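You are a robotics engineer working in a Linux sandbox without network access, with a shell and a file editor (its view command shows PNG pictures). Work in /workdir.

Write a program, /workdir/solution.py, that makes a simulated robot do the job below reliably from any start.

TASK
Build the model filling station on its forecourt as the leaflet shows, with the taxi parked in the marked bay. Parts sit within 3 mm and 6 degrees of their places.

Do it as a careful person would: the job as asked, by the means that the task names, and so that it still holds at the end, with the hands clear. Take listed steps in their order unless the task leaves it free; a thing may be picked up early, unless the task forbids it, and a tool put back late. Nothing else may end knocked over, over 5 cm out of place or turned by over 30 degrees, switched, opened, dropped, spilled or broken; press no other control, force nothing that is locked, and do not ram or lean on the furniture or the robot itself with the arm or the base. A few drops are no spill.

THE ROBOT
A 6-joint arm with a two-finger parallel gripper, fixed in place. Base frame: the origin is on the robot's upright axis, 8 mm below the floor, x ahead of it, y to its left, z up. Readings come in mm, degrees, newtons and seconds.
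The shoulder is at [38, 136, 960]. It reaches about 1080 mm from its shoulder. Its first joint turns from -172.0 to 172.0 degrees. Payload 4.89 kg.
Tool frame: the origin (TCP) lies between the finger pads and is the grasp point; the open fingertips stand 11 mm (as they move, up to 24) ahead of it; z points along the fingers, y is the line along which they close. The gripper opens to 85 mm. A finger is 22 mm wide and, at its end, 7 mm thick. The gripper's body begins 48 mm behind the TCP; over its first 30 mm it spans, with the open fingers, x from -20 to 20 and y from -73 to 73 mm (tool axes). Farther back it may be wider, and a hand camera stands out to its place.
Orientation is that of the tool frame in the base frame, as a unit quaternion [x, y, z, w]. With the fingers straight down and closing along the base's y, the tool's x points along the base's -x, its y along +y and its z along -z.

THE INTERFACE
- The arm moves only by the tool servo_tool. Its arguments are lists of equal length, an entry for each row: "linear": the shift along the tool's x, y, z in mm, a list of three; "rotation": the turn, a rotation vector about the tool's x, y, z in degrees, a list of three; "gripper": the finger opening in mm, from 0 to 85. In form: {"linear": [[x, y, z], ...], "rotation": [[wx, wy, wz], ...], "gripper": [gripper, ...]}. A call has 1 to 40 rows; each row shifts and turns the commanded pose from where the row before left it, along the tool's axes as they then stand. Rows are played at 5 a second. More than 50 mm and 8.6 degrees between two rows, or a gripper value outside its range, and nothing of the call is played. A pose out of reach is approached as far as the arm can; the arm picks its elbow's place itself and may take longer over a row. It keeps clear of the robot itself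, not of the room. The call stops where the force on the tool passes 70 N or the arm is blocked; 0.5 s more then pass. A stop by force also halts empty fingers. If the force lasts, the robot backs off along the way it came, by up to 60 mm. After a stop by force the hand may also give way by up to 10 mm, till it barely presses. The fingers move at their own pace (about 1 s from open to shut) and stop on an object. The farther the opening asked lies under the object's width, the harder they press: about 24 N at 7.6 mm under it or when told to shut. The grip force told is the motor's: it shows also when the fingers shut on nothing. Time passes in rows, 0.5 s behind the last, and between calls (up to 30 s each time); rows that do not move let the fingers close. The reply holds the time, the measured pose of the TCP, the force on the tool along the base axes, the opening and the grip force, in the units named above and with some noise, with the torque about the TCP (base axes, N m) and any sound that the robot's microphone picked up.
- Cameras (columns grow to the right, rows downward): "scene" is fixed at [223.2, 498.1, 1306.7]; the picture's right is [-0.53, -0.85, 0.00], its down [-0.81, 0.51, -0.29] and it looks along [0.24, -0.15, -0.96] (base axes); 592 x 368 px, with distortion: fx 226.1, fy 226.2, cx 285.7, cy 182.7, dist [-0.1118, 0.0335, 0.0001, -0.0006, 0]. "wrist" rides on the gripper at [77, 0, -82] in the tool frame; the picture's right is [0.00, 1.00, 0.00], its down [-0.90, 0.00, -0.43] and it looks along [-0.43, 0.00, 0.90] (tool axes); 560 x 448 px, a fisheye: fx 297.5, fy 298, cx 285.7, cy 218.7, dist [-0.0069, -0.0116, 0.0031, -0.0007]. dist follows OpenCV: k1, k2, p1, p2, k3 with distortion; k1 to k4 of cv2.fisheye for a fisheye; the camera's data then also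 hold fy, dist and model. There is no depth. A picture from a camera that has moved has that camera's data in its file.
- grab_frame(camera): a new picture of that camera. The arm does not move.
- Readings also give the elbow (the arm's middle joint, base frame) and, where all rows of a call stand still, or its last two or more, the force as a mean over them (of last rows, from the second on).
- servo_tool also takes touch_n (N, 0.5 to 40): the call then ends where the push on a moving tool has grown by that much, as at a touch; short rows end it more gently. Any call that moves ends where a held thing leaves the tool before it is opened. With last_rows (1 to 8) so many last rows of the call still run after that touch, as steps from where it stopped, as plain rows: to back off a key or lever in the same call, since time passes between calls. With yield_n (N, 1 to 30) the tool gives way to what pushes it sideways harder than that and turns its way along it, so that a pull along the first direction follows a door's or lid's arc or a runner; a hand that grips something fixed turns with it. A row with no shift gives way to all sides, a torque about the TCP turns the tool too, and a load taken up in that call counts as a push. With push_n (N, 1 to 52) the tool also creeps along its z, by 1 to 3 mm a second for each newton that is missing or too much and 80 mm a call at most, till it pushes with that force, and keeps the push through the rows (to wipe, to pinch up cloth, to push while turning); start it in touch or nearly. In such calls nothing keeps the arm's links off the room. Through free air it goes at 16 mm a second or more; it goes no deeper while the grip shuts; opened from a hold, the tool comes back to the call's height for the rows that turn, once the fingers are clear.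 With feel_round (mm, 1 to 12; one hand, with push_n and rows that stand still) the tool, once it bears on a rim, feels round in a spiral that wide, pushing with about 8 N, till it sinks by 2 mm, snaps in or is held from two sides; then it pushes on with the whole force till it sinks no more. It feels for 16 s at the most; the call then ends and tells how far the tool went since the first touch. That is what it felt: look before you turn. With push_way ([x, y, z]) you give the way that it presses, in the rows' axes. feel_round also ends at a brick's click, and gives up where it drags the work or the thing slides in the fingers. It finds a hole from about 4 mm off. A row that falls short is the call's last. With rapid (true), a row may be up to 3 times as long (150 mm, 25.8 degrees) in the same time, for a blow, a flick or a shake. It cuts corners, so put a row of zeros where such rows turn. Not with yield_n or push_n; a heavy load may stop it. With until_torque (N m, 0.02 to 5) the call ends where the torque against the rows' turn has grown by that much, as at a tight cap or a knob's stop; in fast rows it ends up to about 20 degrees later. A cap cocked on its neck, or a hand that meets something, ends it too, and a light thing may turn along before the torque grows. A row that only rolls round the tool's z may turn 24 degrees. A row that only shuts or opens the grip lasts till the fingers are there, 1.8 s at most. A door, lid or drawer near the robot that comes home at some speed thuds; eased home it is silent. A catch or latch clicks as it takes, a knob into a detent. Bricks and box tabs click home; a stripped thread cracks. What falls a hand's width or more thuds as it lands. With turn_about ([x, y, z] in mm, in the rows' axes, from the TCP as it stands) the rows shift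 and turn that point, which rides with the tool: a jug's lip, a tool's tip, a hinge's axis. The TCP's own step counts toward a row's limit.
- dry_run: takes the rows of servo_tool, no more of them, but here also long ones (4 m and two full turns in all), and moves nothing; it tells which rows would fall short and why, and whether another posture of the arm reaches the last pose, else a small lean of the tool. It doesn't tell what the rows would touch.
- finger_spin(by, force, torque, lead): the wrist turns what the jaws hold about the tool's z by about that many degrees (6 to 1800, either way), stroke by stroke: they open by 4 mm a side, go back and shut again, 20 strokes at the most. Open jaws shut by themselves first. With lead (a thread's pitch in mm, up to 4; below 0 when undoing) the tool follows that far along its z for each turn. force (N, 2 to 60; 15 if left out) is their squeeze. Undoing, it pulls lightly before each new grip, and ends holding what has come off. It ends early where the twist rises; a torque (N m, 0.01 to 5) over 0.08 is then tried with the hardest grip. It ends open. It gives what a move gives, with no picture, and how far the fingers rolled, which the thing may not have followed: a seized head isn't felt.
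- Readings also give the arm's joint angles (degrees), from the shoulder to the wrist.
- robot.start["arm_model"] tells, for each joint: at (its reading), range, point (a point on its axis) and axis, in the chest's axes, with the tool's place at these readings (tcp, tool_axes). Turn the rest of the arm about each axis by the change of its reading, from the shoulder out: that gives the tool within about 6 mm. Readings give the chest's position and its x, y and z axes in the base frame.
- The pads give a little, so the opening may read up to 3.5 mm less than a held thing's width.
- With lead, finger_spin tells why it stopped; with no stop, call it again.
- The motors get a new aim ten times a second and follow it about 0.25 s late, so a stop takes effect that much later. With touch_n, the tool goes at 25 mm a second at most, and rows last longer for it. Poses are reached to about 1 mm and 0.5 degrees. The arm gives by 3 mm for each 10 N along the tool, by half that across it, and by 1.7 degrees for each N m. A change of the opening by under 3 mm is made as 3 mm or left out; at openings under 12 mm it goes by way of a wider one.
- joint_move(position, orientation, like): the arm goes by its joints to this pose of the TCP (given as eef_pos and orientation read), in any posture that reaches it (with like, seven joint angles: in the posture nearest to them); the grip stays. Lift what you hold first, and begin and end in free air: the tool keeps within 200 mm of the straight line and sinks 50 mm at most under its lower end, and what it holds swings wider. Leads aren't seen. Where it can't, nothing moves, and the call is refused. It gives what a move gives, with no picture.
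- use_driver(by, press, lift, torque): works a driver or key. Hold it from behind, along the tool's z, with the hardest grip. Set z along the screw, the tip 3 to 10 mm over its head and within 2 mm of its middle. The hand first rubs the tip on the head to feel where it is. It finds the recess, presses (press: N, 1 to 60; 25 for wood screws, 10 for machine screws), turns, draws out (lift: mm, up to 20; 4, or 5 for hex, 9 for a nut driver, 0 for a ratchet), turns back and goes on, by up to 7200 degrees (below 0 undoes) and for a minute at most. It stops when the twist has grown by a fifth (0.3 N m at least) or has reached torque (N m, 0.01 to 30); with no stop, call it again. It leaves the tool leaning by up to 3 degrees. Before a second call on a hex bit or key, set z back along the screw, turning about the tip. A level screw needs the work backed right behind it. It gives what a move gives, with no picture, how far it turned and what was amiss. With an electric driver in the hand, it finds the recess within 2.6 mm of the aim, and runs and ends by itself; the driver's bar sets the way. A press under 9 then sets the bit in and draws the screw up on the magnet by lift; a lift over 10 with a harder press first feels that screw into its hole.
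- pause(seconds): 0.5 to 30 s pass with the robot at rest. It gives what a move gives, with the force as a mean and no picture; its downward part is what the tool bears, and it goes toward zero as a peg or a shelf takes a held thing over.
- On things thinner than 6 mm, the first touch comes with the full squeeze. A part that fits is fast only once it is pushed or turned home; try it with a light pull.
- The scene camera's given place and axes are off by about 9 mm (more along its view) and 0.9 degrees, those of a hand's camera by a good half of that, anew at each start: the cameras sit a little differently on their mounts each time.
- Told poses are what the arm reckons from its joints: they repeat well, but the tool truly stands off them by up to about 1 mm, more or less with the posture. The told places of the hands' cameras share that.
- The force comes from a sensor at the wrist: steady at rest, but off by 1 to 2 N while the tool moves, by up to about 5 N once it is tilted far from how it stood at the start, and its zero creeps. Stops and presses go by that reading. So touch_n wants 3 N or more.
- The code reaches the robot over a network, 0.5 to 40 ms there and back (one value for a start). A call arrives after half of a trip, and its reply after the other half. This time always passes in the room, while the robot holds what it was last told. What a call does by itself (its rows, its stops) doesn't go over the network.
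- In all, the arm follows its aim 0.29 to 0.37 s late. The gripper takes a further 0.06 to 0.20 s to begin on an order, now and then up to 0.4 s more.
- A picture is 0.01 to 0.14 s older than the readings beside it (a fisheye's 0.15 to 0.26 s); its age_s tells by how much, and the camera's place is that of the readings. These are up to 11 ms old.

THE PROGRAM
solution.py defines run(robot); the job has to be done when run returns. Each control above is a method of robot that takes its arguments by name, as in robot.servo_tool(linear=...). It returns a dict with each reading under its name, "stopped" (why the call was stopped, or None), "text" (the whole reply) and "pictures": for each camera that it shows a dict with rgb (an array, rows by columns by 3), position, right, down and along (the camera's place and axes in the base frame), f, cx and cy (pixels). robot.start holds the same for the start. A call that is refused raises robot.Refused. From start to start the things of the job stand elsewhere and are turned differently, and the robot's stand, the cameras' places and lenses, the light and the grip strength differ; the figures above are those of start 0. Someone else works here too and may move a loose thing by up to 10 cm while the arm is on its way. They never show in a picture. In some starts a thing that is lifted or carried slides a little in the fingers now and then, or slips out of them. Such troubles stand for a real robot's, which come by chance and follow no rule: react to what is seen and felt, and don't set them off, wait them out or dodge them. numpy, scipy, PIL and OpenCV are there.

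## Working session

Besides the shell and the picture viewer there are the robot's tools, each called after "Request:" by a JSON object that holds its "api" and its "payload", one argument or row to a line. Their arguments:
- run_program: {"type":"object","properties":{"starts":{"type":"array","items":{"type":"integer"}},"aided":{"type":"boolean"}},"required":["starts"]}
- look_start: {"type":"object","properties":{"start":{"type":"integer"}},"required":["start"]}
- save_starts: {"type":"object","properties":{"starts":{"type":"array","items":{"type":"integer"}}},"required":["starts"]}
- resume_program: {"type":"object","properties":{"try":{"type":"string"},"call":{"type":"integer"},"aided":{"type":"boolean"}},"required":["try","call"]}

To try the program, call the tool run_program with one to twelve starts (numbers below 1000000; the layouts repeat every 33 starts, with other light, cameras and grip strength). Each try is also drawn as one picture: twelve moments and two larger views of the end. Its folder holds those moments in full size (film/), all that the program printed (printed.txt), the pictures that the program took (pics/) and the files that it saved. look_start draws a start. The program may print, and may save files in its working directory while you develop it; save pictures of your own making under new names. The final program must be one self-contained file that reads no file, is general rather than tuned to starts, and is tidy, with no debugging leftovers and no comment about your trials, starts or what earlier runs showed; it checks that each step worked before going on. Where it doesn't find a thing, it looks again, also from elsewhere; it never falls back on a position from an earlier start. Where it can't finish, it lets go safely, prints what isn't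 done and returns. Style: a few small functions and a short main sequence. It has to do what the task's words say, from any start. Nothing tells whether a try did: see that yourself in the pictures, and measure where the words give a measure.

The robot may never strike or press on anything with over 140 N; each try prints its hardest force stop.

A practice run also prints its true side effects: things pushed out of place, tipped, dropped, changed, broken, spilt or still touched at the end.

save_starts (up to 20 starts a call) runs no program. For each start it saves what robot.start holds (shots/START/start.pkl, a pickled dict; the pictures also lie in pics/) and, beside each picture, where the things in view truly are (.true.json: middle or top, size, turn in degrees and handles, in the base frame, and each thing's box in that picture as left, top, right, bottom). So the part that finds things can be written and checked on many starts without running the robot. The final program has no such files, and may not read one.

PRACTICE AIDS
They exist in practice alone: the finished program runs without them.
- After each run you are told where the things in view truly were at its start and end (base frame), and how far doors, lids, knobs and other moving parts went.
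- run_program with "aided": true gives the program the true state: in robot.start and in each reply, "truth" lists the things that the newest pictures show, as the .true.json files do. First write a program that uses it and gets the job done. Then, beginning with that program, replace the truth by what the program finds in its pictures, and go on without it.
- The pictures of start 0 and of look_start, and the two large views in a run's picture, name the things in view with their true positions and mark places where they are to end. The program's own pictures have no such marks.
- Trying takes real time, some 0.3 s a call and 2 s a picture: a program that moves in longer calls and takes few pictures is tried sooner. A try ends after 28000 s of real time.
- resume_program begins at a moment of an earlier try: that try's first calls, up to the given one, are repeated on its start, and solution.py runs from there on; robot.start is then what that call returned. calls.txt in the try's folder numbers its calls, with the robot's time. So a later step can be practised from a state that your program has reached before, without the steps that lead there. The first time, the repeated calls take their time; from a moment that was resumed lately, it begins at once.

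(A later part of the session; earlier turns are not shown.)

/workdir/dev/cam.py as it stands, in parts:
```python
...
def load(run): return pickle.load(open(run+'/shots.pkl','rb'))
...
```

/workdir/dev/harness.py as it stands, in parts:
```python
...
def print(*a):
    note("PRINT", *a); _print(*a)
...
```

```bash
cd /workdir && cat src/e_site.py
```

```text
# ---------------------------------------------------------------- the kit and the desk

Grip = namedtuple("Grip", "centre width depth")
Hold = namedtuple("Hold", "tool width")


def pinch(width, z, depth=10, x=0, yaw=0, roll=0):
    """A grip across a part's y (before yaw and roll), with the fingertips depth beyond (x, 0, z)."""
    return Grip(pose(x, 0, z, yaw, roll=roll), width, depth)


# Name, shape, seat on the forecourt, how deep it goes into its seat, and grips in order of preference.
LEAFLET = [
    ("shop counter", COUNTER, pose(SHOP_X, 52, DECK), 6.5, [pinch(14, 18, 7), pinch(40, 18, 7, yaw=90)]),
    ("window wall", WINDOW_WALL, pose(SHOP_X, SHOP_Y - 31, DECK), 54, [pinch(5, 53)]),
    ("long wall", LONG_WALL, pose(SHOP_X, SHOP_Y + 31, DECK), 54, [pinch(5, 50)]),
    ("left short wall", SHORT_WALL, pose(SHOP_X - 48, SHOP_Y, DECK, 90), 54, [pinch(5, 50)]),
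    ("right short wall", SHORT_WALL, pose(SHOP_X + 48, SHOP_Y, DECK, 90), 54, [pinch(5, 50)]),
    ("roof", ROOF, pose(SHOP_X, SHOP_Y, DECK + 55), 7, [pinch(8, 23), pinch(72, 23, yaw=90)]),
    ("pump island", ISLAND, pose(ISLAND_X, ISLAND_Y, DECK), 6.5, [pinch(30, 4, 2)]),
    ("green pump", GREEN_PUMP, pose(ISLAND_X - 17, ISLAND_Y, DECK + 8), 6.5, [pinch(14, 25), pinch(20, 25, yaw=90)]),
    ("yellow pump", YELLOW_PUMP, pose(ISLAND_X + 17, ISLAND_Y, DECK + 8), 6.5, [pinch(14, 25), pinch(20, 25, yaw=90)]),
    ("left column", COLUMN, pose(ISLAND_X - 51, ISLAND_Y, DECK + 8), 7, [pinch(12, 55, 15)]),
    ("right column", COLUMN, pose(ISLAND_X + 51, ISLAND_Y, DECK + 8), 7, [pinch(12, 55, 15)]),
    ("canopy", CANOPY, pose(ISLAND_X, ISLAND_Y, DECK + 81), 7, [pinch(8, 19, 9), pinch(60, 19, 9, yaw=90)]),
    ("pole sign", SIGN, pose(-110, 68, DECK), 6.5, [pinch(8, 77, 13), pinch(34, 77, 13, yaw=90)]),
    ("taxi", TAXI, pose(BAY_X, BAY_Y - 0.5, DECK), 0, [pinch(39, 15, 6)]),
]


class Part:
    def __init__(self, name, shape, seat, sink, grips):
        self.name, self.shape, self.seat, self.sink, self.grips = name, shape, seat, sink, grips
        self.place, self.fitted = None, False


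HEADROOM = 135


class Desk:
    """What is known of the work: the forecourt's pose, the parts, and what the hand holds."""

    def __init__(self, robot):
        self.arm, self.parts = Arm(robot), [Part(*entry) for entry in LEAFLET]
        self.court = self.origin = pose(z=DESK_HEIGHT)
        self.held = self.hold = None

    def things(self, but=None):
        """Shape and pose of all that stands on the desk."""
        return [(FORECOURT, self.court)] + [
            (part.shape, self.court @ part.seat if part.fitted else part.place) for part in self.parts
            if part.place is not None and part not in (but, self.held)]

    def lifted(self, tool):
        """A tool pose raised so far that the hand and its load pass over everything."""
        points = hand_shape(self.arm.jaws).corners
        if self.held:
            points = np.vstack([points, carry(inv(self.hold.tool), self.held.shape.corners)])
        return raised(tool, max(0, self.origin[2, 3] + HEADROOM - carry(tool, points)[:, 2].min()))

    def travel(self, target):
        """Goes up, across and down to a pose, turning the wrist through the middle of its range."""
        ends = [np.r_[T[:3, 3], wrist_turn(T), carry(T, [0, 0, -HAND_LENGTH])] for T in (self.arm.aim, target)]
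        way = [pose(*step[:3] - step[6:]) @ upright_tool(step[6:]) @ motion([0, 0, 0, *step[3:6]])
               for step in np.linspace(*ends, 2 + int(norm(ends[1] - ends[0]) / 150))]
        if not self.arm.move(*map(self.lifted, way), target):
            raise Trouble(f"the arm was stopped on its way ({self.arm.reading['stopped']})")

    def look(self, point, distance, turn=0, pitch=28):
        """A picture of a point, from a side given by turn and pitch degrees off straight down."""
        heading, self.arm.jaws = bearing(point - SHOULDER), WIDE
        for lean, back in product(np.linspace(0, 1, 9), range(distance, 500, 10)):
            camera = pose(*point, heading + turn * (1 - lean / 2), 180 - pitch - 30 * lean) @ pose(z=-back, yaw=90)
            tool = camera @ inv(self.arm.told_mount)
            if reachable(tool) and np.allclose(self.lifted(tool), tool):
                self.travel(tool)
                return self.arm.snap()
        raise Trouble("it is too far away to be looked at")

    def clearance(self, shape, place, things):
        """The least gap between a shape and the mat, the leaflet behind the forecourt or one of the things."""
        x, y, z = carry(inv(self.origin) @ place, shape.points).T
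        gaps = [z.min(), np.maximum(120 + 0.45 * z - y, abs(x) - 250).min()]
        for other, T in things:
            relative = inv(place) @ T
            if shape.distance(carry(relative, [other.middle]))[0] < other.radius + 10:
                gaps += [shape.distance(carry(relative, other.points)).min(), other.distance(carry(inv(relative), shape.points)).min()]
        return min(gaps)


# ---------------------------------------------------------------- finding things

SURE = 0.25


def sight_forecourt(desk, point):
    """Seeks the forecourt in one picture taken from high over a point."""
    view = desk.look(point, 420)
    court, support = measure(FORECOURT, spot_forecourt(view, point), [view], [20, 20, 20, 0.01, 0.01, 5], reaches=(10, 6, 4, 2))
    note("forecourt", support)  #D
    if support > 0.6:
        desk.court = desk.origin = court
    return support > 0.6


def find_forecourt(desk):
    """Finds the forecourt, and on it the hand camera's true mount and colour cast."""
    arm = desk.arm
    heading = mat_bearing(arm.robot.start["pictures"]["scene"])
    for turn in (0, 20, -20, 45, -45, 70, -70):
        if sight_forecourt(desk, carry(pose(yaw=heading + turn), [850, 0, DESK_HEIGHT])):
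            views = [desk.look(carry(desk.court, [0, -30, DECK]), *side)
                     for side in ((380, 0, 25), (230, 75, 35), (230, 0, 55), (230, -75, 35), (200, 0, 20))]
            mount, court, support = calibrate(views, desk.court)
            note("calibrated", support, between(arm.mount, mount))  #D
            if support > 0.6:
                arm.mount, arm.gains = mount, white_balance(views[-1], court)
                desk.court = desk.origin = court
                return
    raise Trouble("the forecourt was not found")


def floor_spots(desk, centre, half):
    """Points of a square round centre at the height of what a part would rest on there."""
    spots = area(pose(*centre[:2], desk.origin[2, 3] + 2, bearing(desk.origin[:3, 0])), (-half, half), (-half, half))
    spots[(abs(carry(inv(desk.court), spots))[:, :2] < [150, 100]).all(1), 2] += DECK - 2
    return spots


def survey(desk):
    """Looks over the desk on both sides of the forecourt and notes where each loose part seems to be."""
    sides = []
    for x in (-320, 320):
        points = [carry(desk.origin, [x, y, 0]) for y in (-220, 0)]
        sides.append(([desk.look(point, 300, turn) for point, turn in zip(points, (-15, 15))],
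                      np.vstack([floor_spots(desk, point, 170) for point in points])))
    loose = sorted((part for part in desk.parts if not part.fitted), key=lambda part: -part.shape.radius)
    for part in loose:
        part.place = None
    for part in loose:
        mark, place = max((search(part.shape, views, spots, screens=desk.things()) for views, spots in sides), key=lambda entry: entry[0])
        part.place = place if mark > SURE / 2 else None
        note("survey", part.name, mark, error(desk, part))  #D


def inspect(desk, part):
    """Looks closely at where a part is thought to be, and round about; True if it is there."""
    for _ in range(2):
        middle, screens = carry(part.place, part.shape.middle), desk.things(part)
        views = [desk.look(middle, 180, turn, 30) for turn in (-40, 40)]
        place, _ = measure(part.shape, part.place, views, [3, 3, 3, 0.01, 0.01, 3], screens=screens)
        found = [((quality(part.shape, place, views, screens) or 0) + 0.03, place),
                 search(part.shape, views, floor_spots(desk, middle, 15), screens=screens)]
        if max(mark for mark, _ in found) < SURE:
            found.append(search(part.shape, views, floor_spots(desk, middle, 130), screens=screens))
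        mark, part.place = max(found, key=lambda entry: entry[0])
        note("inspect", part.name, np.array([m for m, _ in found]), error(desk, part))  #D
        if mark < SURE / 2:
            break
        if mark > SURE and norm(carry(part.place, part.shape.middle) - middle) < 30:
            return views
    part.place = None
    return None


def locate(desk, part):
    """Close pictures of a part, whose place is then known."""
    views = part.place is not None and inspect(desk, part)
    if not views:
        survey(desk)
        views = part.place is not None and inspect(desk, part)
    if not views:
        raise Trouble("it was not found")
    return views


def likenesses(shape, place):
    """The poses in which a shape looks the same as at place."""
    return [place @ pose(yaw=yaw) for yaw in range(0, 360, shape.period)]


def is_seated(desk, part):
    misses = [between(seat, part.place) for seat in likenesses(part.shape, desk.court @ part.seat)]
    turn = 10 if part.shape is COLUMN else 4
    return any(norm(miss[:3]) < 2.3 and norm(miss[3:]) < turn for miss in misses)


# ---------------------------------------------------------------- planning holds

def holds(part, leans):
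    """The ways to hold a part, as poses of the tool in its frame."""
    for lean, grip, shallower in product(leans, part.grips, (0, 4, 8)):
        for turn, flip in product(range(0, 180, part.shape.period), (0, 180)):
            beyond = grip.depth - shallower - tip_length(grip.width)
            yield Hold(pose(yaw=turn) @ grip.centre @ pose(pitch=180 + lean) @ pose(z=beyond, yaw=flip), grip.width)


def ease(desk, part, place, hold, play):
    """How freely the hand, open by play, holds a part at place; below 0 if it cannot."""
    tool = place @ hold.tool
    if not (reachable(tool) and reachable(raised(tool, desk.origin[2, 3] + HEADROOM - place[2, 3]))):
        return -1
    hand = hand_shape(min(hold.width + play, WIDE))
    if desk.clearance(hand, tool, desk.things(part) + [(part.shape, place)]) < 0.5:
        return -1
    return min(desk.clearance(hand, raised(tool, 5), desk.things(part)), 5) + 4 - norm(wrist_turn(tool)) / 40


def plan(desk, part, goals, leans):
    """A hold and a goal such that the part can be taken where it is and put there, or None."""
    options = []
    for rank, hold in enumerate(holds(part, leans)):
        taking = ease(desk, part, part.place, hold, 14)
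        if taking > 0:
            putting, goal = max(((ease(desk, part, goal, hold, 7), goal) for goal in goals), key=lambda entry: entry[0])
            if putting > 0:
                options.append((min(taking, putting) + 0.1 * (taking + putting), hold, goal))
        if options and (rank + 1) % (2 * len(range(0, 180, part.shape.period))) == 0:
            return max(options, key=lambda entry: entry[0])[1:]
    return None


def spare_places(desk, part):
    """Upright poses of a part on free ground well within reach."""
    spots = [desk.court @ pose(BAY_X, BAY_Y - 10, DECK), desk.origin @ pose(0, -250), desk.origin @ pose(0, -180)]
    places = [spot @ pose(yaw=yaw) for spot in spots for yaw in range(0, 360, 30)]
    return [place for place in places if desk.clearance(part.shape, raised(place, 8), desk.things(part)) > 7]


# ---------------------------------------------------------------- handling

def pick(desk, part, hold, views):
    """Takes a part, after a last look from just above it."""
    arm = desk.arm
    arm.jaws = min(hold.width + 14, WIDE)
    back = pose(z=carry(inv(hold.tool), part.shape.corners)[:, 2].min() - tip_length(hold.width) - 8)
    desk.travel(part.place @ hold.tool @ back)
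    view, screens = arm.snap(), desk.things(part)
    part.place, _ = measure(part.shape, part.place, views + [view], [2, 2, 2, 0.01, 0.01, 2], screens=screens)
    mark = quality(part.shape, part.place, [view], screens)
    note("last look", mark, error(desk, part))  #D
    if mark is not None and mark < SURE / 2:
        raise Trouble("it has been moved")
    tool = part.place @ hold.tool
    arm.settle(tool @ back)
    if not arm.move(tool, tool, tool, pace=4, touch_n=6):
        arm.move(tool @ back)
        raise Trouble("the fingers met something")
    arm.grip(0)
    desk.held, desk.hold = part, hold
    note("gripped", arm.reading["opening"], arm.reading["finger_force"], arm.reading["contact_force"], between(tool, tool_pose(arm.reading)))  #D
    check_grip(desk)
    arm.move(raised(tool, 25), pace=5)


def check_grip(desk):
    if not -4 < desk.arm.reading["opening"] - desk.hold.width < 3:
        raise Trouble("it is not in the fingers")


def watch_load(desk):
    """Measures, in one picture, how the held part sits in the fingers and where the forecourt is."""
    view, shape = desk.arm.snap(), desk.held.shape
    check_grip(desk)
    pads, before = pose(z=tip_length(desk.hold.width) - 8), inv(desk.hold.tool)

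    def slid(values):
        return pads @ motion(values) @ inv(pads) @ before

    result = fit(shape, [view], lambda values, _: inv(view.mount) @ slid(values), [0.05, 0.05, 0.03, 0.02, 0.05, 0.05])
    loose = fit(shape, [view], lambda values, _: inv(view.mount) @ slid(values), [3, 0.1, 3, 0.05, 3, 0.1], reaches=(14, 9, 5, 3, 2))
    note("load", result.values, result.support, "loose", loose.values, loose.support, in_hand(desk))  #D
    if loose.support > result.support + 0.1:
        result = loose
    desk.hold = Hold(inv(slid(result.values)), desk.hold.width)
    screens = desk.things()[1:] + [(shape, view.tool @ slid(result.values))]
    court, support = measure(FORECOURT, desk.court, [view], [1, 1, 0.3, 0.001, 0.001, 0.3], screens=screens)
    note("court", between(desk.court, court)[[0, 1, 2, 5]], support)  #D
    if support < 0.4:
        raise Trouble("the forecourt is not where it was")
    desk.court = court


PROBES = [(0, 0)] + [(radius * np.cos(angle), radius * np.sin(angle)) for radius, count in ((0.7, 6), (1.4, 12))
                     for angle in np.linspace(0, 2 * np.pi, count, endpoint=False)]


def lower(desk, goal, sink):
    """Carries the held part to a goal (in the forecourt's frame) and feels it down into it."""
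    arm = desk.arm

    def tool(height, x=0, y=0):
        return desk.court @ pose(x, y, height) @ goal @ desk.hold.tool

    desk.travel(desk.lifted(tool(sink)))
    watch_load(desk)
    arm.move(tool(sink + 8), pace=15)
    watch_load(desk)
    for x, y in PROBES:
        arm.settle(tool(sink + 3, x, y))
        heights = [sink - 3, 3, -4] if sink > 10 else [-4]
        arm.move(*[tool(height, x, y) for height in heights], pace=[0.7, 4, 0.7][:len(heights)], touch_n=5)
        miss = between(tool(0, x, y), tool_pose(arm.reading))
        note("probe", np.array([x, y]), miss, arm.reading["contact_force"], arm.reading["torque"], bool(arm.reading["stopped"]))  #D
        check_grip(desk)
        if arm.reading["eef_pos"][2] - tool(0)[2, 3] < 2.5:
            return
    raise Trouble("it does not go into its seat")


def release(desk):
    """Lets go of the held part where it is and backs away from it."""
    arm, part, hold = desk.arm, desk.held, desk.hold
    part.place = tool_pose(arm.reading) @ inv(hold.tool)
    arm.grip(max(hold.width + 6, 13))
    desk.held = desk.hold = None
    arm.move(arm.aim @ pose(z=-60), pace=10)
    arm.jaws = WIDE


def fit_part(desk, part):
    """Brings a part to its seat, until a close look shows that it sits there."""
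    for _ in range(5):
        try:
            views = locate(desk, part)
            part.fitted = is_seated(desk, part)
            if part.fitted:
                return
            direct = plan(desk, part, likenesses(part.shape, desk.court @ part.seat), [0])
            move = direct or plan(desk, part, spare_places(desk, part), [0, 15, -15, 30, -30, 45, -45])
            if not move:
                raise Trouble("there is no way to take it")
            goal = inv(desk.court) @ move[1]
            note("plan", bool(direct), move[0].width, wrist_turn(part.place @ move[0].tool), wrist_turn(move[1] @ move[0].tool))  #D
            pick(desk, part, move[0], views)
            lower(desk, goal, part.sink if direct else 0)
        except Trouble as trouble:
            print(f"{part.name}: {trouble}")
        if desk.held:
            release(desk)
    raise Trouble(f"the {part.name} could not be fitted")


def draw_forecourt_near(desk):
    """Pulls the forecourt in by a corner post, if some seat is beyond the upright hand's reach."""
    def in_reach(shift):
        return all(reachable(upright_tool(carry(desk.court, [*part.seat[:2, 3] - [0, shift], HEADROOM + 85]))) for part in desk.parts)

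    shift = next((shift for shift in range(0, 120, 5) if in_reach(shift)), 120)
    note("pull", shift)  #D
    if shift:
        arm, post = desk.arm, pose(SHOP_X - 48, SHOP_Y - 36, 68, 90, 165)
        arm.jaws = 40
        desk.travel(desk.court @ post @ pose(z=-40))
        arm.move(desk.court @ post, pace=5, touch_n=6)
        arm.grip(0)
        desk.court = desk.court @ pose(y=-shift)
        arm.move(desk.court @ post, desk.court @ post, pace=5, touch_n=20)
        arm.grip(40)
        arm.move(arm.aim @ pose(z=-40))
        arm.jaws = WIDE
        view = desk.look(carry(desk.court, [0, -30, DECK]), 250)
        desk.court, support = measure(FORECOURT, desk.court, [view], reaches=(10, 6, 4, 2))
        note("pulled", between(desk.origin, desk.court), support)  #D


def run(robot):
    desk = Desk(robot)
    try:
        find_forecourt(desk)
        survey(desk)
        draw_forecourt_near(desk)
        for part in desk.parts:
            fit_part(desk, part)
    except (Trouble, robot.Refused) as trouble:
        print(f"Stopped: {trouble}.")
    missing = [part.name for part in desk.parts if not part.fitted]
    print("Not done: " + ", ".join(missing) if missing else "The filling station is built and the taxi is parked.")
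```

```bash
cd /workdir && cat dev/harness.py dev/lib.py dev/d2.py dev/s1.py dev/mp.py
```

```text
import pickle, time, traceback
np.set_printoptions(suppress=True, precision=2, linewidth=200)
LOG, NOTES, TRUTH = [], [], {}
NAMES = {'shop counter':COUNTER,'long wall':LONG_WALL,'window wall':WINDOW_WALL,'short wall':SHORT_WALL,'shop roof':ROOF,'pump island':ISLAND,'green pump':GREEN_PUMP,'yellow pump':YELLOW_PUMP,'canopy column':COLUMN,'forecourt canopy':CANOPY,'pole sign':SIGN,'model taxi':TAXI}
def note(*a):
    NOTES.append(f"[{len(LOG)}] " + " ".join(f"{x:.2f}" if isinstance(x, (float, np.floating)) else " ".join(str(x).split()) for x in a))
def _err(shape, place):
    if place is None: return None
    c = carry(place, shape.middle)
    T = [t for t in TRUTH.get('t') or [] if NAMES.get(t['name']) is shape]
    if not T: return ''
    t = min(T, key=lambda t: norm(c - t['centre']))
    return f"err{np.round(c - t['centre'], 1)} {(bearing(place[:3, 0]) - t['yaw'] - 90 * (t['name'] == 'short wall') + shape.period / 2) % shape.period - shape.period / 2:.1f} tilt {t['tilt']}"
def error(desk, part): return _err(part.shape, part.place)
def in_hand(desk): return _err(desk.held.shape, desk.arm.aim @ inv(desk.hold.tool))
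class Recorder:
    def __init__(s, robot): s.r, s.start, s.Refused = robot, robot.start, robot.Refused
    def __getattr__(s, name):
        def call(**kw):
            r = getattr(s.r, name)(**kw)
            k = dict(r); k['pictures'] = {c: {a: b for a, b in p.items() if a != 'rgb'} for c, p in (r.get('pictures') or {}).items()}
            LOG.append((name, kw, k))
            if name == 'grab_frame': TRUTH['t'] = r.get('truth')
            return r
        return call
_run, _print = run, print
def print(*a):
    note("PRINT", *a); _print(*a)
def run(robot):
    t = time.process_time()
    try: _run(Recorder(robot))
    except Exception: print(traceback.format_exc()[-900:])
    finally:
        note("cpu", time.process_time() - t)
        if type(robot).__name__ != 'Replay':
            pickle.dump((robot.start, LOG), open('log.pkl', 'wb')); open('notes.txt', 'w').write("\n".join(NOTES) + "\n")
import glob,pickle,json,time,sys
for f in sorted(glob.glob('/workdir/src/[a-e]*.py')): exec(compile(open(f).read(),f,'exec'))
from cam import grid
np.set_printoptions(suppress=True,precision=2,linewidth=170)
NOM=frame(Rotation.from_matrix([[6.4e-4,-.90262,-.43043],[1,6.1e-4,2.1e-4],[7e-5,-.43043,.90262]]),[76.84,.44,-81.08])
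def views_of(run):
    S=pickle.load(open(f'/workdir/runs/{run}/shots.pkl','rb'))
    return [View(s,camera_pose(s)@inv(NOM),s['opening'],NOM,np.ones(3)) for s in S]
SH={'model forecourt':FORECOURT,'shop counter':COUNTER,'long wall':LONG_WALL,'window wall':WINDOW_WALL,'short wall':SHORT_WALL,'shop roof':ROOF,'pump island':ISLAND,'green pump':GREEN_PUMP,'yellow pump':YELLOW_PUMP,'canopy column':COLUMN,'forecourt canopy':CANOPY,'pole sign':SIGN,'model taxi':TAXI}
def truth(s):
    T=json.load(open(f'/workdir/shots/{s}/pics/000_scene.true.json'))['things']
    return [(t['name'],pose(*t['centre'][:2],t['foot_top_z'][0],t['yaw']+90*(t['name']=='short wall'))) for t in T if t['name'] in SH]
def draw(v,shape,place,k=4,pad=15,screens=(),size=None,found=True):
    T=inv(v.camera)@place; e=find_edges(v,shape,T,2,[(s,inv(v.camera)@P) for s,P in screens])
    c=v.project(carry(T,shape.corners)); lo=np.clip(c.min(0)-pad,0,[550,440]).astype(int); hi=np.clip(c.max(0)+pad,lo+5,[560,448]).astype(int)
    if size: k=size/max(hi-lo)
    im=cv2.resize(v.picture['rgb'][lo[1]:hi[1],lo[0]:hi[0],::-1],None,fx=k,fy=k,interpolation=cv2.INTER_CUBIC)
    for p,q,w in zip(v.project(carry(T,e.points)),e.pixels,e.weights):
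        ok=w>0 and norm(p-q)<1.2
        cv2.circle(im,tuple(np.round(((p-lo+.5)*k-.5)*8).astype(int).tolist()),8,(255,0,255) if ok else (0,0,255) if w>0 else (255,255,0),-1,cv2.LINE_AA,3)
    return np.ascontiguousarray(im[::-1,::-1])
def load_run(run):
    start,L=pickle.load(open(f'/workdir/runs/{run}/log.pkl','rb'))
    fs=sorted(glob.glob(f'/workdir/runs/{run}/pics/*_wrist.png'),key=lambda f:int(f.split('/')[-1].split('_')[0]))[1:]
    for f,(n,kw,r) in zip(fs,[l for l in L if l[0]=='grab_frame']): r['pictures']['wrist']['file']=f
    return start,L
def pic_of(r):
    p=r['pictures']['wrist']; return dict(p,rgb=np.ascontiguousarray(cv2.imread(p['file'])[:,:,::-1]))
def show_calls(run,calls,n=4,k=.8):
    _,L=load_run(run); ims=[]
    for c in calls:
        im=cv2.resize(pic_of(L[c-1][2])['rgb'][::-1,::-1,::-1],None,fx=k,fy=k,interpolation=cv2.INTER_AREA); cv2.putText(im,f'{run} {c}',(5,20),0,.6,(0,255,255),2); ims.append(im)
    return ims
import os,re
def things_of(r):
    return [(t['name'],pose(*t['centre'][:2],t['foot_top_z'][0],t['yaw']+90*(t['name']=='short wall')),t['tilt']) for t in r.get('truth') or [] if t['name'] in SH]
def run_views(run):
    """all views of a run, calibrated, with .call and .truth"""
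    st,L=load_run(run); told=inv(tool_pose(st))@camera_pose(st['pictures']['wrist']); V=[]
    for i,(n,kw,r) in enumerate(L):
        if n=='grab_frame':
            v=View(pic_of(r),tool_pose(L[i-1][2]),L[i-1][2]['opening'],told,np.ones(3)); v.call=i+1; v.truth=things_of(r); v.force=L[i-1][2]['finger_force']; V.append(v)
    f=f'/workdir/dev/cache_{run}.pkl'
    if not os.path.exists(f):
        c=int(re.search(r'\[(\d+)\] calibrated',open(f'/workdir/runs/{run}/notes.txt').read()).group(1))
        cv=[v for v in V if v.call<=c][-5:]
        F=[P for n,P,_ in cv[0].truth if n=='model forecourt'][0]
        m,c,s=calibrate(cv,F); cv[-1].mount=m
        pickle.dump((m,c,white_balance(cv[-1],c),c[:3,3]-F[:3,3]),open(f,'wb'))
    m,c,g,off=pickle.load(open(f,'rb'))
    for v in V: v.mount=m; v.gains=g; v.truth=[(n,pose(*off)@P,t) for n,P,t in v.truth]
    return V,c
from lib import *
from collections import defaultdict
H=pickle.load(open('hover.pkl','rb'))
def slide_marks(view, shape, place, drops):
    T = inv(view.camera) @ place
    points, across, before, after = shape.outline(inv(T)[:3, 3], 1500)
    points, across = carry(T, points), across @ T[:3, :3].T
    keep = view.shows(points)
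    points, across, before, after = points[keep], across[keep], before[keep], after[keep]
    moved = points - drops[:, None, None] * view.camera[2, :3]
    pixels = view.project(moved)
    normals = unit(view.project(moved + 0.1 * across) - pixels)
    weights = (unit(pixels[1] - pixels[0]) * normals[0]).sum(1) ** 2
    g=np.tanh(norm(sample(view.rgb,pixels+.7*normals)-sample(view.rgb,pixels-.7*normals),axis=2)/30)
    col=0
    for c in set(shape.colours):
        d=sample(view.likeness(c),pixels+2.5*normals)-sample(view.likeness(c),pixels-2.5*normals)
        col=col+d*((after==c)*1.-(before==c))
    return g@weights/weights.sum(),col@weights/weights.sum()
drops=np.arange(-8,14,.25); D=defaultdict(list)
for run,n,G,v,sl in H:
    g,c=slide_marks(v,SH[n],v.tool@G,drops); s=g+c; b=drops[s.argmax()]
    D[n].append(f"{b:.1f}/{s[abs(drops-b)>2.5].max()/s.max():.1f}"+(f"(T{sl:.0f})" if 2.5<abs(sl)<20 else ''))
for n in D: print(n,*D[n])
import re,sys,glob,numpy as np
from collections import defaultdict
D=defaultdict(lambda:defaultdict(list))
num=lambda s:[float(x) for x in re.findall(r'-?\d+\.?\d*',s)]
for f in sorted(glob.glob(f'/workdir/runs/{sys.argv[1]}/notes.txt')):
    for l in open(f):
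        w=l.split()
        if len(w)<2: continue
        m=re.findall(r'\[([^\]]*)\]',l)
        if w[1]=='inspect': name=re.search(r'inspect (.*?) \[',l).group(1); D[name]['q'].append(max(num(m[1])))
        if w[1]=='last': 
            if w[3]!='None': D[name]['last'].append(float(w[3]))
            if len(m)>1: D[name]['errz'].append(num(m[1])[2])
        if w[1]=='gripped': D[name]['open'].append(float(w[2]))
        if w[1]=='probe': D[name]['miss'].append(-num(m[2])[2])
for k in sys.argv[2:]:
    print(k)
    for n in D: print('  %-17s'%n,' '.join('%.*f'%(2 if k in('q','last') else 1,x) for x in sorted(D[n][k])[:22]))
import sys,glob,cv2,numpy as np
from cam import grid
fs=sorted(glob.glob(f'/workdir/runs/{sys.argv[1]}/pics/*_wrist.png'),key=lambda f:int(f.split('/')[-1].split('_')[0]))[1:]
idx=eval(sys.argv[2]); n=int(sys.argv[3]); k=float(sys.argv[4])
ims=[]
for i in idx:
    im=cv2.resize(cv2.imread(fs[i])[::-1,::-1],None,fx=k,fy=k,interpolation=cv2.INTER_AREA); cv2.putText(im,str(i),(5,20),0,.7,(0,255,255),2); ims.append(im)
cv2.imwrite('/workdir/dev/m.png',grid(ims,n))
```

```bash
cd /workdir && ls runs runs/009_start3 && head -70 runs/009_start1/notes.txt | cut -c1-220; nproc; free -g
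```

```text
runs:
002_start1
003_start0
004_start0
005_start0
006_start11
007_start1
007_start12
007_start14
007_start2
007_start3
007_start5
007_start6
007_start8
007_start9
008_start0
009_start1
009_start11
009_start12
009_start3
009_start5
009_start8
010_start1

runs/009_start3:
calls.txt
film
film.png
log.pkl
notes.txt
pics
printed.txt
solution.py
[3] forecourt 0.78
[18] calibrated 0.79 [-1.67 -1.59 1.35 -0.61 0.14 0.66]
[30] survey roof 0.75 err[-0.1 -0.3 -1.3] -0.1 tilt 0
[30] survey canopy 0.70 err[ 0.2 -0.5 -1.5] -0.1 tilt 0
[30] survey pump island 0.72 err[ 0.3 -1. -1. ] -0.1 tilt 0
[30] survey taxi 0.51 err[ 0.8 -0.6 -0.7] -0.4 tilt 0
[30] survey window wall 0.43 err[-0.2 -0.6 -2. ] -0.1 tilt 0
[30] survey long wall 0.63 err[-0.7 -0.6 -1.7] -0.2 tilt 0
[30] survey pole sign 0.41 err[-0.1 -1. -0.8] 0.4 tilt 0
[30] survey left short wall 0.57 err[-0.9 -0.6 -2.4] -0.0 tilt 0
[30] survey right short wall 0.55 err[-0.2 -0.8 -2.3] -0.5 tilt 0
[30] survey left column 0.59 err[ 0.1 -1.4 -0.4] 0.4 tilt 0
[30] survey right column 0.59 err[-0.2 -1.1 -0.2] -7.1 tilt 0
[30] survey green pump 0.27 err[ 0.5 -0.6 -1.2] -4.3 tilt 0
[30] survey yellow pump 0.34 err[ 0.3 -1.3 -1. ] -1.3 tilt 0
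[30] survey shop counter 0.48 err[ 0.2 -1.1 -2.2] 0.7 tilt 0
[30] pull 20
[39] pulled [ -0.33 -17.55 0. -0. 0. -0.42] 0.81
[45] inspect shop counter [0.53 0.51] err[ 0.3 -0.7 -2.4] 0.9 tilt 0
[45] plan True 14 [-0. -0. 52.55] [ 0.02 0.04 86.75]
[48] last look 0.67 err[ 0.1 -0.8 -2.4] 0.8 tilt 0
[51] gripped 14.10 30.60 [0.4, 0.2, 0.1] [ 0.32 0.91 0.27 -0.04 -0.11 0.09]
[55] load [ 0. -0.03 0. 0. -0. -0.01] 0.60 loose [-0.97 -0.1 1.11 0. -1.36 -0.03] 0.70 err[ 0.5 -0.1 -3.2] 0.4 tilt 0
[55] court [ 0.14 0.2 0.14 -0.03] 0.80
[58] load [ 0. -0.03 0. 0. -0. -0.01] 0.63 loose [-0.99 -0.09 1.19 0. -1.21 -0.02] 0.66 err[-0.5 0. -2.7] 0.4 tilt 0
[58] court [-0.5 -0.37 0.06 0.05] 0.85
[60] probe [0 0] [-0.21 0.63 2.15 -0.04 -0.02 -0.27] [0.1, 0.4, 0.2] [-0.05, -0.02, 0.01] True
[68] inspect shop counter [0.59 0.57] err[ 0.2 0. -2.7] -0.1 tilt 0
[74] inspect window wall [0.59 0.56] err[ 0.1 -0.6 -1.9] -0.2 tilt 0
[74] plan True 5 [ 0. 0. 72.64] [ 0.02 0.04 86.61]
[77] last look 0.47 err[ 0. -0.6 -1.7] -0.2 tilt 0
[80] gripped 4.80 28.20 [0.4, 0.4, -0.1] [-0.39 -0.26 0.56 0.36 -0.04 -0.05]
[84] load [-0. -0.1 0. 0. -0. -0.06] 0.87 loose [-0.4 -0.14 1.87 0.01 0.06 -0.1 ] 0.86 err[ 0.2 0.1 -1.8] -0.2 tilt 0
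[84] court [ 0.28 0.23 0.01 -0.01] 0.80
[87] load [-0. -0.05 0. 0. -0. -0.04] 0.94 loose [-0.44 -0.07 1.48 0.01 -0.29 -0.05] 0.92 err[ 0.7 0.3 -1.5] 0.3 tilt 0
[87] court [-0.1 0.02 0.04 0.05] 0.82
[89] probe [0 0] [-0.12 -0.03 0.87 -0.14 0.02 -0.26] [0.3, 0.4, 1.0] [-0.1, 0.01, 0.03] True
[97] inspect window wall [0.51 0.5 ] err[-0.3 0. -1.7] -0.0 tilt 0
[103] inspect long wall [0.71 0.68] err[-0.4 -0.7 -1.4] -0.2 tilt 0
[103] plan True 5 [ 0. -0. 73.98] [ 0.02 0.04 86.81]
[106] last look 0.52 err[-0.2 -0.5 -1.9] -0.2 tilt 0
[109] gripped 4.80 28.30 [0.5, 0.8, 0.9] [ 0.02 -0.27 0.45 0.05 0.1 -0.1 ]
[113] load [-0. -0.09 0. 0. -0. -0.06] 0.84 loose [-0.68 -0.14 2.15 0.01 -0.01 -0.1 ] 0.87 err[ 0.7 -0.3 -2.4] -0.1 tilt 0
[113] court [ 0.48 -0.01 -0.09 -0.15] 0.83
[116] load [-0. -0.06 0. 0. -0. -0.04] 0.93 loose [-0.5 -0.07 1.58 0.01 -0.07 -0.06] 0.93 err[ 0.4 -0.3 -1.8] 0.5 tilt 0
[116] court [-0.26 0.2 -0. 0.04] 0.84
[118] probe [0 0] [ 0.28 -0.1 0.94 0.01 0.08 -0.01] [-0.3, 0.2, 0.5] [0.0, -0.06, 0.0] True
[126] inspect long wall [0.79 0.68] err[-0.5 0.6 -2.2] 0.7 tilt 0
[132] inspect left short wall [0.66 0.63] err[-0.2 -0. -1.9] -0.1 tilt 0
[132] plan True 5 [ 0. -0. -17.] [-0.02 0.04 0.15]
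[135] last look 0.75 err[-0.2 -0.1 -1.9] -0.0 tilt 0
[138] gripped 4.80 28.50 [0.1, 0.1, 0.5] [-0.07 0.42 0.7 0.23 -0.28 0.11]
[142] load [-0.01 -0.02 -0. -0. -0. -0.01] 0.72 loose [-0.48 -0.06 0.67 -0. -0.02 -0.02] 0.71 err[ 0. 0.3 -2.5] 0.3 tilt 0
[142] court [ 0.35 0.01 -0.1 0.06] 0.87
[145] load [-0.01 -0.02 -0. 0. -0. -0.01] 0.77 loose [-0.86 -0.05 1.29 0.01 -0.04 -0.01] 0.77 err[-0.4 -0.1 -1.9] -0.2 tilt 0
[145] court [-0.34 -0.33 0. 0. ] 0.91
[147] probe [0 0] [-0.32 -0.09 0.87 -0.21 0.24 0.25] [0.3, 0.1, 0.6] [0.03, -0.01, 0.0] True
[155] inspect left short wall [0.47 0.45] err[-0.3 -0.9 -1.6] 0.5 tilt 0
[161] inspect right short wall [0.66 0.63] err[-0.2 -0.4 -1.7] -0.1 tilt 0
[161] plan True 5 [ 0. -0. -22.54] [-0.01 0.04 -6.68]
[164] last look 0.70 err[-0.2 -0.4 -1.8] 0.0 tilt 0
[167] gripped 4.80 28.10 [0.4, 0.9, 0.5] [ 0.21 0.11 0.19 -0.18 -0.19 -0.06]
[171] load [-0. -0.05 0. 0. 0. -0.02] 0.72 loose [-0.19 -0.11 0.94 0. -0.27 -0.04] 0.71 err[-0.6 -0. -1.8] -0.3 tilt 0
[171] court [ 0.25 -0.33 -0.11 0.05] 0.87
[174] load [-0. -0.01 -0. 0. 0. -0. ] 0.76 loose [-0.93 -0.01 2.32 0. -0.18 0. ] 0.77 err[ 0. 0. -1.7] -0.3 tilt 0
[174] court [-0.21 0.03 0.15 -0.01] 0.88
[176] probe [0 0] [-0.35 0.43 0.09 0.08 0.11 0.38] [0.2, 0.4, 1.4] [-0.02, 0.0, 0.02] True
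[184] inspect right short wall [0.65 0.61] err[-0. -0.8 -2.2] 0.3 tilt 0
[190] inspect roof [0.79 0.78] err[ 0.4 0.4 -3.2] -0.2 tilt 0
[190] plan True 8 [ 0. -0. 63.68] [ 0.02 0.04 86.67]
2
               total        used        free      shared  buff/cache   available
Mem:               3           0           2           0           0           3
Swap:              0           0           0
```

```bash
cd /workdir && ls runs/009_start1/*.png runs/009_start1/film | head -30; cat dev/d1.py dev/x1.py; python3 -c "
import json
T=json.load(open('shots/1/pics/000_scene.true.json'))
for t in T['things']: print(t)
" | cut -c1-260
```

```text
runs/009_start1/film.png

runs/009_start1/film:
00_0s.png
01_26s.png
02_92s.png
03_118s.png
04_151s.png
05_216s.png
06_284s.png
07_396s.png
08_490s.png
09_611s.png
10_845s.png
11_895s.png
from lib import *
def hover_set(runs):
    out=[]
    for run in runs:
        V,c=run_views(run); st,L=load_run(run); notes=open(f'../runs/{run}/notes.txt').read()
        for m in re.finditer(r'\[(\d+)\] gripped',notes):
            k=int(m.group(1)); vs=[v for v in V if v.call<k][-3:]; hv=[v for v in V if v.call>k][:2]; tool=tool_pose(L[k-1][2])
            n,P,t=min(vs[0].truth+vs[1].truth,key=lambda e:norm(e[1][:2,3]-tool[:2,3])+1000*(e[0]=='model forecourt'))
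            if tool[2,2]>-.99 or hv[0].force<5 or hv[1].force<5: continue
            Q,_=measure(SH[n],P,vs,[3,3,3,.01,.01,3]); G=inv(tool)@Q; G[1,3]=0
            if n!='canopy column': G[:3,:3]=G[:3,:3].round()
            for v in hv:
                T=[T for a,T,_ in v.truth if a==n]; 
                sl=min(((v.tool@G)[:3,3]-T[:3,3] for T in T),key=norm)[2] if T else np.nan
                v.maps={}; out.append((run,n,G,v,sl))
    return out
if __name__=='__main__':
    H=hover_set([f'009_start{s}' for s in (1,3,5,8,11)]); pickle.dump(H,open('hover.pkl','wb')); print(len(H))

def _run(robot):
    arm = Arm(robot)
    T = pose(626, 600, 900, 131, 180)
    arm.move(T, T, T); arm.snap(); arm.aim = T
    def show(tag, ref): note(tag, between(T, ref), between(T, tool_pose(arm.reading)), arm.reading["joint angles"])
    for ax in (0, 1):
        for v in list(np.arange(0.2, 3.1, .2)) + list(np.arange(2.8, -.1, -.2)):
            P = T @ motion(np.eye(6)[ax] * v); arm.move(P, P, P); show("ramp", P)
    for w in ([3, 3, 0, 0, 0, 0], [3, 3, -3, 1, 1, 1], [-3, -3, -3, -1, -1, -1]):
        for v in [0, 0, 0.2, 0.4, .6, .8, 1, 1.2, 0, 0]:
            P = T @ motion([v, v, 0, 0, 0, 0]); W = P @ motion(w); arm.move(W, W, P, P, P); show("wig", P)
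    for i in range(12):
        P = T @ pose(z=0.7 * i); arm.move(P, P); show("down", P)
{'name': 'model forecourt', 'centre': [549.0, 638.0, 781.0], 'size': [300.0, 200.0, 70.0], 'yaw': -49.0, 'tilt': 0, 'foot_top_z': [746.0, 816.0], 'box': [214, 143, 325, 233]}
{'name': 'shop counter', 'centre': [625.0, 285.0, 765.0], 'size': [40.0, 14.0, 31.0], 'yaw': 141.0, 'tilt': 0, 'foot_top_z': [750.0, 781.0], 'box': [377, 203, 393, 214]}
{'name': 'long wall', 'centre': [661.0, 426.0, 781.0], 'size': [89.0, 5.0, 62.0], 'yaw': -49.0, 'tilt': 0, 'foot_top_z': [750.0, 812.0], 'box': [332, 171, 363, 186]}
{'name': 'window wall', 'centre': [615.0, 387.0, 781.0], 'size': [89.0, 5.0, 62.0], 'yaw': -49.0, 'tilt': 0, 'foot_top_z': [750.0, 812.0], 'box': [338, 190, 371, 204]}
{'name': 'short wall', 'centre': [535.0, 357.0, 781.0], 'size': [5.0, 55.0, 62.0], 'yaw': -49.0, 'tilt': 0, 'foot_top_z': [750.0, 812.0], 'box': [348, 216, 362, 237]}
{'name': 'short wall', 'centre': [574.0, 312.0, 781.0], 'size': [5.0, 55.0, 62.0], 'yaw': -49.0, 'tilt': 0, 'foot_top_z': [750.0, 812.0], 'box': [367, 209, 382, 230]}
{'name': 'shop roof', 'centre': [721.0, 309.0, 765.0], 'size': [120.0, 86.0, 30.0], 'yaw': -49.0, 'tilt': 0, 'foot_top_z': [750.0, 780.0], 'box': [363, 160, 408, 196]}
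{'name': 'pump island', 'centre': [259.0, 746.0, 758.0], 'size': [128.0, 30.0, 16.0], 'yaw': -53.0, 'tilt': 0, 'foot_top_z': [750.0, 766.0], 'box': [173, 252, 217, 272]}
{'name': 'green pump', 'centre': [207.0, 668.0, 775.0], 'size': [20.0, 14.0, 50.0], 'yaw': -37.0, 'tilt': 0, 'foot_top_z': [750.0, 800.0], 'box': [202, 286, 215, 296]}
{'name': 'yellow pump', 'centre': [155.0, 729.0, 775.0], 'size': [20.0, 14.0, 50.0], 'yaw': -57.0, 'tilt': 0, 'foot_top_z': [750.0, 800.0], 'box': [175, 295, 188, 304]}
{'name': 'canopy column', 'centre': [167.0, 845.0, 790.0], 'size': [20.0, 20.0, 80.0], 'yaw': -49.0, 'tilt': 0, 'foot_top_z': [750.0, 830.0], 'box': [136, 272, 156, 282]}
{'name': 'canopy column', 'centre': [103.0, 789.0, 790.0], 'size': [20.0, 20.0, 80.0], 'yaw': -49.0, 'tilt': 0, 'foot_top_z': [750.0, 830.0], 'box': [141, 301, 162, 315]}
{'name': 'forecourt canopy', 'centre': [320.0, 802.0, 763.0], 'size': [136.0, 60.0, 26.0], 'yaw': -46.0, 'tilt': 0, 'foot_top_z': [750.0, 776.0], 'box': [165, 219, 211, 252]}
{'name': 'pole sign', 'centre': [372.0, 969.0, 793.0], 'size': [34.0, 20.0, 94.0], 'yaw': 62.0, 'tilt': 0, 'foot_top_z': [746.0, 840.0], 'box': [134, 187, 157, 203]}
{'name': 'model taxi', 'centre': [583.0, 207.0, 767.0], 'size': [105.0, 40.0, 35.0], 'yaw': -55.0, 'tilt': 0, 'foot_top_z': [750.0, 785.0], 'box': [386, 221, 423, 241]}
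{'name': 'blue parts tray', 'centre': [623.0, 301.0, 753.0], 'size': [270.0, 290.0, 14.0], 'yaw': -49.0, 'tilt': 0, 'foot_top_z': [746.0, 760.0], 'box': [322, 153, 436, 268]}
```

View /workdir/runs/009_start1/film.png

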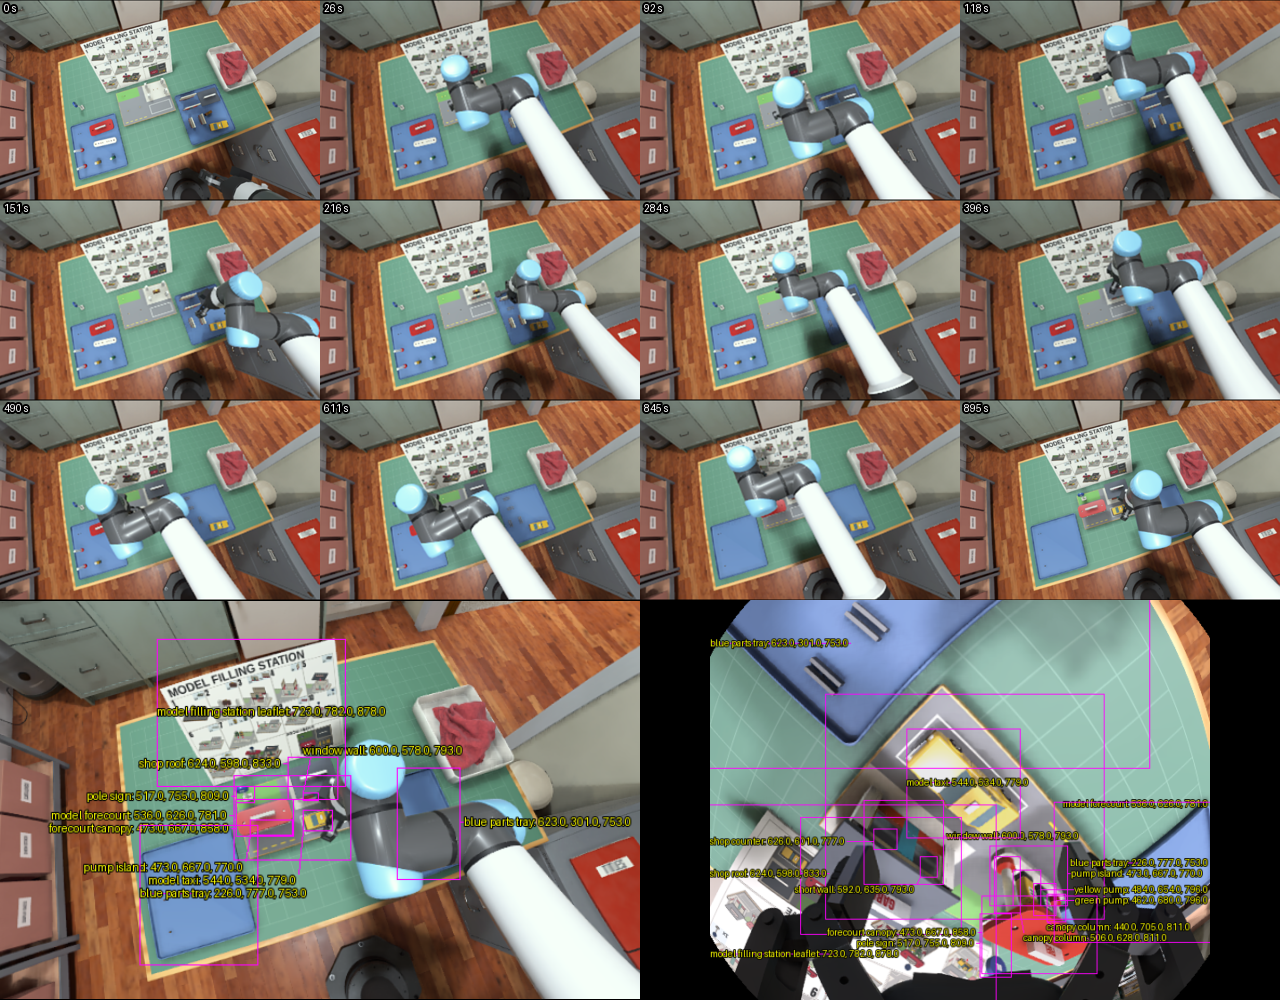

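```bash
cd /workdir && cat runs/009_start1/printed.txt; cut -c1-200 runs/010_start1/notes.txt | sed -n '55,100p'
```

```text
The filling station is built and the taxi is parked.
[58] ramp [ 0. 1. 0. -0. 0. -0.] [0.27 0.76 0.1 0.15 0.06 0.18] [37.3, 51.0, 0.0, 51.7, 102.7, 90.1, -93.5]
[59] ramp [ 0. 0.8 0. -0. 0. -0. ] [0.27 0.76 0.1 0.15 0.06 0.18] [37.3, 51.0, 0.0, 51.7, 102.7, 90.1, -93.5]
[60] ramp [-0. 0.6 0. -0. 0. -0. ] [0.27 0.76 0.1 0.15 0.06 0.18] [37.3, 51.0, 0.0, 51.7, 102.7, 90.1, -93.5]
[61] ramp [ 0. 0.4 0. -0. 0. -0. ] [-0.81 0.62 0.1 0.15 0.06 0.18] [37.4, 51.0, 0.0, 51.6, 102.7, 90.1, -93.4]
[62] ramp [ 0. 0.2 0. -0. 0. -0. ] [-0.67 0.61 0.1 0.15 0.06 0.18] [37.4, 51.0, 0.0, 51.6, 102.7, 90.1, -93.4]
[63] ramp [ 0. 0. 0. -0. 0. -0.] [-0.43 -0.11 0.3 0.15 0.06 0.18] [37.4, 51.2, 0.0, 51.3, 102.5, 90.1, -93.4]
[64] wig [ 0. 0. 0. -0. 0. -0.] [-0.24 0.58 -0.1 0.15 0.06 0.18] [37.4, 51.1, 0.0, 51.5, 102.6, 90.1, -93.4]
[65] wig [ 0. 0. 0. -0. 0. -0.] [-0.18 0.51 0.1 0.15 0.06 0.18] [37.4, 51.1, 0.0, 51.5, 102.7, 90.1, -93.4]
[66] wig [ 0.2 0.2 0. -0. 0. -0. ] [0.02 0.28 0.2 0.15 0.06 0.18] [37.4, 51.1, 0.0, 51.4, 102.6, 90.1, -93.4]
[67] wig [ 0.4 0.4 0. -0. 0. -0. ] [0.28 0.9 0.1 0.15 0.06 0.18] [37.3, 51.0, 0.0, 51.6, 102.7, 90.1, -93.5]
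[68] wig [ 0.6 0.6 0. -0. 0. -0. ] [0.18 0.55 0.2 0.15 0.06 0.18] [37.3, 51.1, 0.0, 51.5, 102.7, 90.1, -93.5]
[69] wig [ 0.8 0.8 0. -0. 0. -0. ] [0.79 1.22 0.1 0.15 0.06 0.18] [37.3, 50.9, 0.0, 51.8, 102.8, 90.1, -93.5]
[70] wig [ 1. 1. 0. -0. 0. -0.] [0.71 1.01 0.2 0.15 0.06 0.18] [37.3, 51.0, 0.0, 51.7, 102.8, 90.1, -93.5]
[71] wig [ 1.2 1.2 0. -0. 0. -0. ] [ 0.45 1.32 -0.1 0.15 0.06 0.18] [37.3, 50.9, 0.0, 51.8, 102.8, 90.1, -93.5]
[72] wig [ 0. 0. 0. -0. 0. -0.] [-0.1 -0.35 -0.3 0.15 0.06 0.18] [37.4, 51.2, 0.0, 51.3, 102.5, 90.1, -93.4]
[73] wig [ 0. 0. 0. -0. 0. -0.] [-0.46 0.53 -0.1 0.15 0.06 0.18] [37.4, 51.0, 0.0, 51.5, 102.7, 90.1, -93.4]
[74] wig [ 0. 0. 0. -0. 0. -0.] [-0.39 0.45 -0.1 0. 0. 0.18] [37.4, 51.1, 0.0, 51.4, 102.6, 90.0, -93.5]
[75] wig [ 0. 0. 0. -0. 0. -0.] [-0.11 0.43 -0.6 0. 0. 0.03] [37.3, 51.1, 0.0, 51.4, 102.4, 90.0, -93.6]
[76] wig [ 0.2 0.2 0. -0. 0. -0. ] [ 0.38 0.33 -0.4 -0. 0. -0.07] [37.3, 51.1, 0.0, 51.3, 102.4, 90.0, -93.8]
[77] wig [ 0.4 0.4 0. -0. 0. -0. ] [ 0.54 0.6 -0.1 -0.1 0.05 -0.07] [37.3, 51.1, 0.0, 51.3, 102.4, 90.0, -93.8]
[78] wig [ 0.6 0.6 0. -0. 0. -0. ] [ 0.11 0.63 -0.6 -0.01 0.26 -0.23] [37.4, 51.1, 0.0, 51.4, 102.5, 90.2, -93.8]
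[79] wig [ 0.8 0.8 0. -0. 0. -0. ] [ 0.43 1.03 -0.2 0.05 0.1 -0.23] [37.3, 51.0, 0.0, 51.5, 102.6, 90.1, -93.9]
[80] wig [ 1. 1. 0. -0. 0. -0.] [ 0.8 1.36 0. -0. 0. -0.23] [37.3, 51.0, 0.0, 51.6, 102.6, 90.0, -93.9]
[81] wig [ 1.2 1.2 0. -0. 0. -0. ] [ 1.03 1.56 -0.2 -0.1 0.05 -0.33] [37.3, 51.0, 0.0, 51.6, 102.5, 90.0, -94.0]
[82] wig [ 0. 0. 0. -0. 0. -0.] [-0.23 -0.2 -0.2 -0.1 0.05 -0.23] [37.4, 51.3, 0.0, 51.1, 102.3, 90.1, -93.8]
[83] wig [ 0. 0. 0. -0. 0. -0.] [-0.26 0.3 -0.1 0.05 0.1 -0.23] [37.4, 51.1, 0.0, 51.4, 102.6, 90.1, -93.9]
[84] wig [ 0. 0. 0. -0. 0. -0.] [-0.05 0.36 -0.2 0.1 0.21 -0.07] [37.4, 51.1, 0.0, 51.4, 102.6, 90.2, -93.7]
[85] wig [ 0. 0. 0. -0. 0. -0.] [-0.63 0.11 -0.2 0. 0. 0.03] [37.4, 51.1, 0.0, 51.3, 102.5, 90.0, -93.6]
[86] wig [ 0.2 0.2 0. -0. 0. -0. ] [-0.77 0.12 -0.2 0.05 0.1 0.03] [37.4, 51.1, 0.0, 51.4, 102.6, 90.1, -93.6]
[87] wig [ 0.4 0.4 0. -0. 0. -0. ] [0.35 0.97 0.1 0. 0. 0.03] [37.3, 51.0, 0.0, 51.6, 102.6, 90.0, -93.6]
[88] wig [ 0.6 0.6 0. -0. 0. -0. ] [0.56 0.88 0. 0.05 0.1 0.03] [37.3, 51.0, 0.0, 51.7, 102.7, 90.1, -93.6]
[89] wig [ 0.8 0.8 0. -0. 0. -0. ] [0.2 0.84 0.2 0.05 0.1 0.03] [37.3, 51.0, 0.0, 51.7, 102.8, 90.1, -93.6]
[90] wig [ 1. 1. 0. -0. 0. -0.] [0.45 1.32 0.1 0.05 0.1 0.03] [37.3, 50.9, 0.0, 51.7, 102.6, 90.1, -93.6]
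[91] wig [ 1.2 1.2 0. -0. 0. -0. ] [ 0.54 1.66 0. 0.05 0.1 -0.43] [37.3, 50.9, 0.0, 51.8, 102.7, 90.1, -94.1]
[92] wig [ 0. 0. 0. -0. 0. -0.] [-0.4 0.31 -0.3 0.05 0.1 0.13] [37.4, 51.1, 0.0, 51.3, 102.4, 90.1, -93.5]
[93] wig [ 0. 0. 0. -0. 0. -0.] [-0.55 0.18 -0.5 0.05 0.1 0.13] [37.4, 51.1, 0.0, 51.3, 102.4, 90.1, -93.5]
[94] down [ 0. 0. 0. -0. 0. -0.] [-0.55 0.18 -0.5 0.05 0.1 0.13] [37.4, 51.1, 0.0, 51.3, 102.4, 90.1, -93.5]
[95] down [ 0. 0. 0.7 -0. 0. -0. ] [-0.76 0.27 0.4 0.05 0.1 0.13] [37.4, 51.2, 0.0, 51.3, 102.5, 90.1, -93.5]
[96] down [ 0. 0. 1.4 -0. 0. -0. ] [-0.47 0.39 1.5 0.05 0.1 0.13] [37.4, 51.2, 0.0, 51.4, 102.6, 90.1, -93.5]
[97] down [ 0. 0. 2.1 -0. 0. -0. ] [-0.47 0.39 1.8 0.05 0.1 0.13] [37.4, 51.2, 0.0, 51.5, 102.7, 90.1, -93.5]
[98] down [ 0. 0. 2.8 -0. 0. -0. ] [-0.63 0.11 2.5 0.05 0.1 0.13] [37.4, 51.2, 0.0, 51.5, 102.8, 90.1, -93.5]
[99] down [ 0. 0. 3.5 -0. 0. -0. ] [-0.49 0.11 3.6 0.05 0.1 0.13] [37.4, 51.3, 0.0, 51.6, 102.9, 90.1, -93.5]
[100] down [ 0. 0. 4.2 -0. 0. -0. ] [-0.49 0.11 4.4 0.05 0.1 0.13] [37.4, 51.3, 0.0, 51.7, 103.0, 90.1, -93.5]
[101] down [ 0. 0. 4.9 -0. 0. -0. ] [-0.49 0.11 4.3 0.05 0.1 0.13] [37.4, 51.3, 0.0, 51.7, 103.0, 90.1, -93.5]
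[102] down [ 0. 0. 5.6 -0. 0. -0. ] [-0.55 0.18 5.6 0.05 0.1 0.13] [37.4, 51.4, 0.0, 51.7, 103.1, 90.1, -93.5]
[103] down [ 0. 0. 6.3 -0. 0. -0. ] [-0.55 0.18 6.3 0.05 0.1 0.13] [37.4, 51.4, 0.0, 51.8, 103.2, 90.1, -93.5]
```

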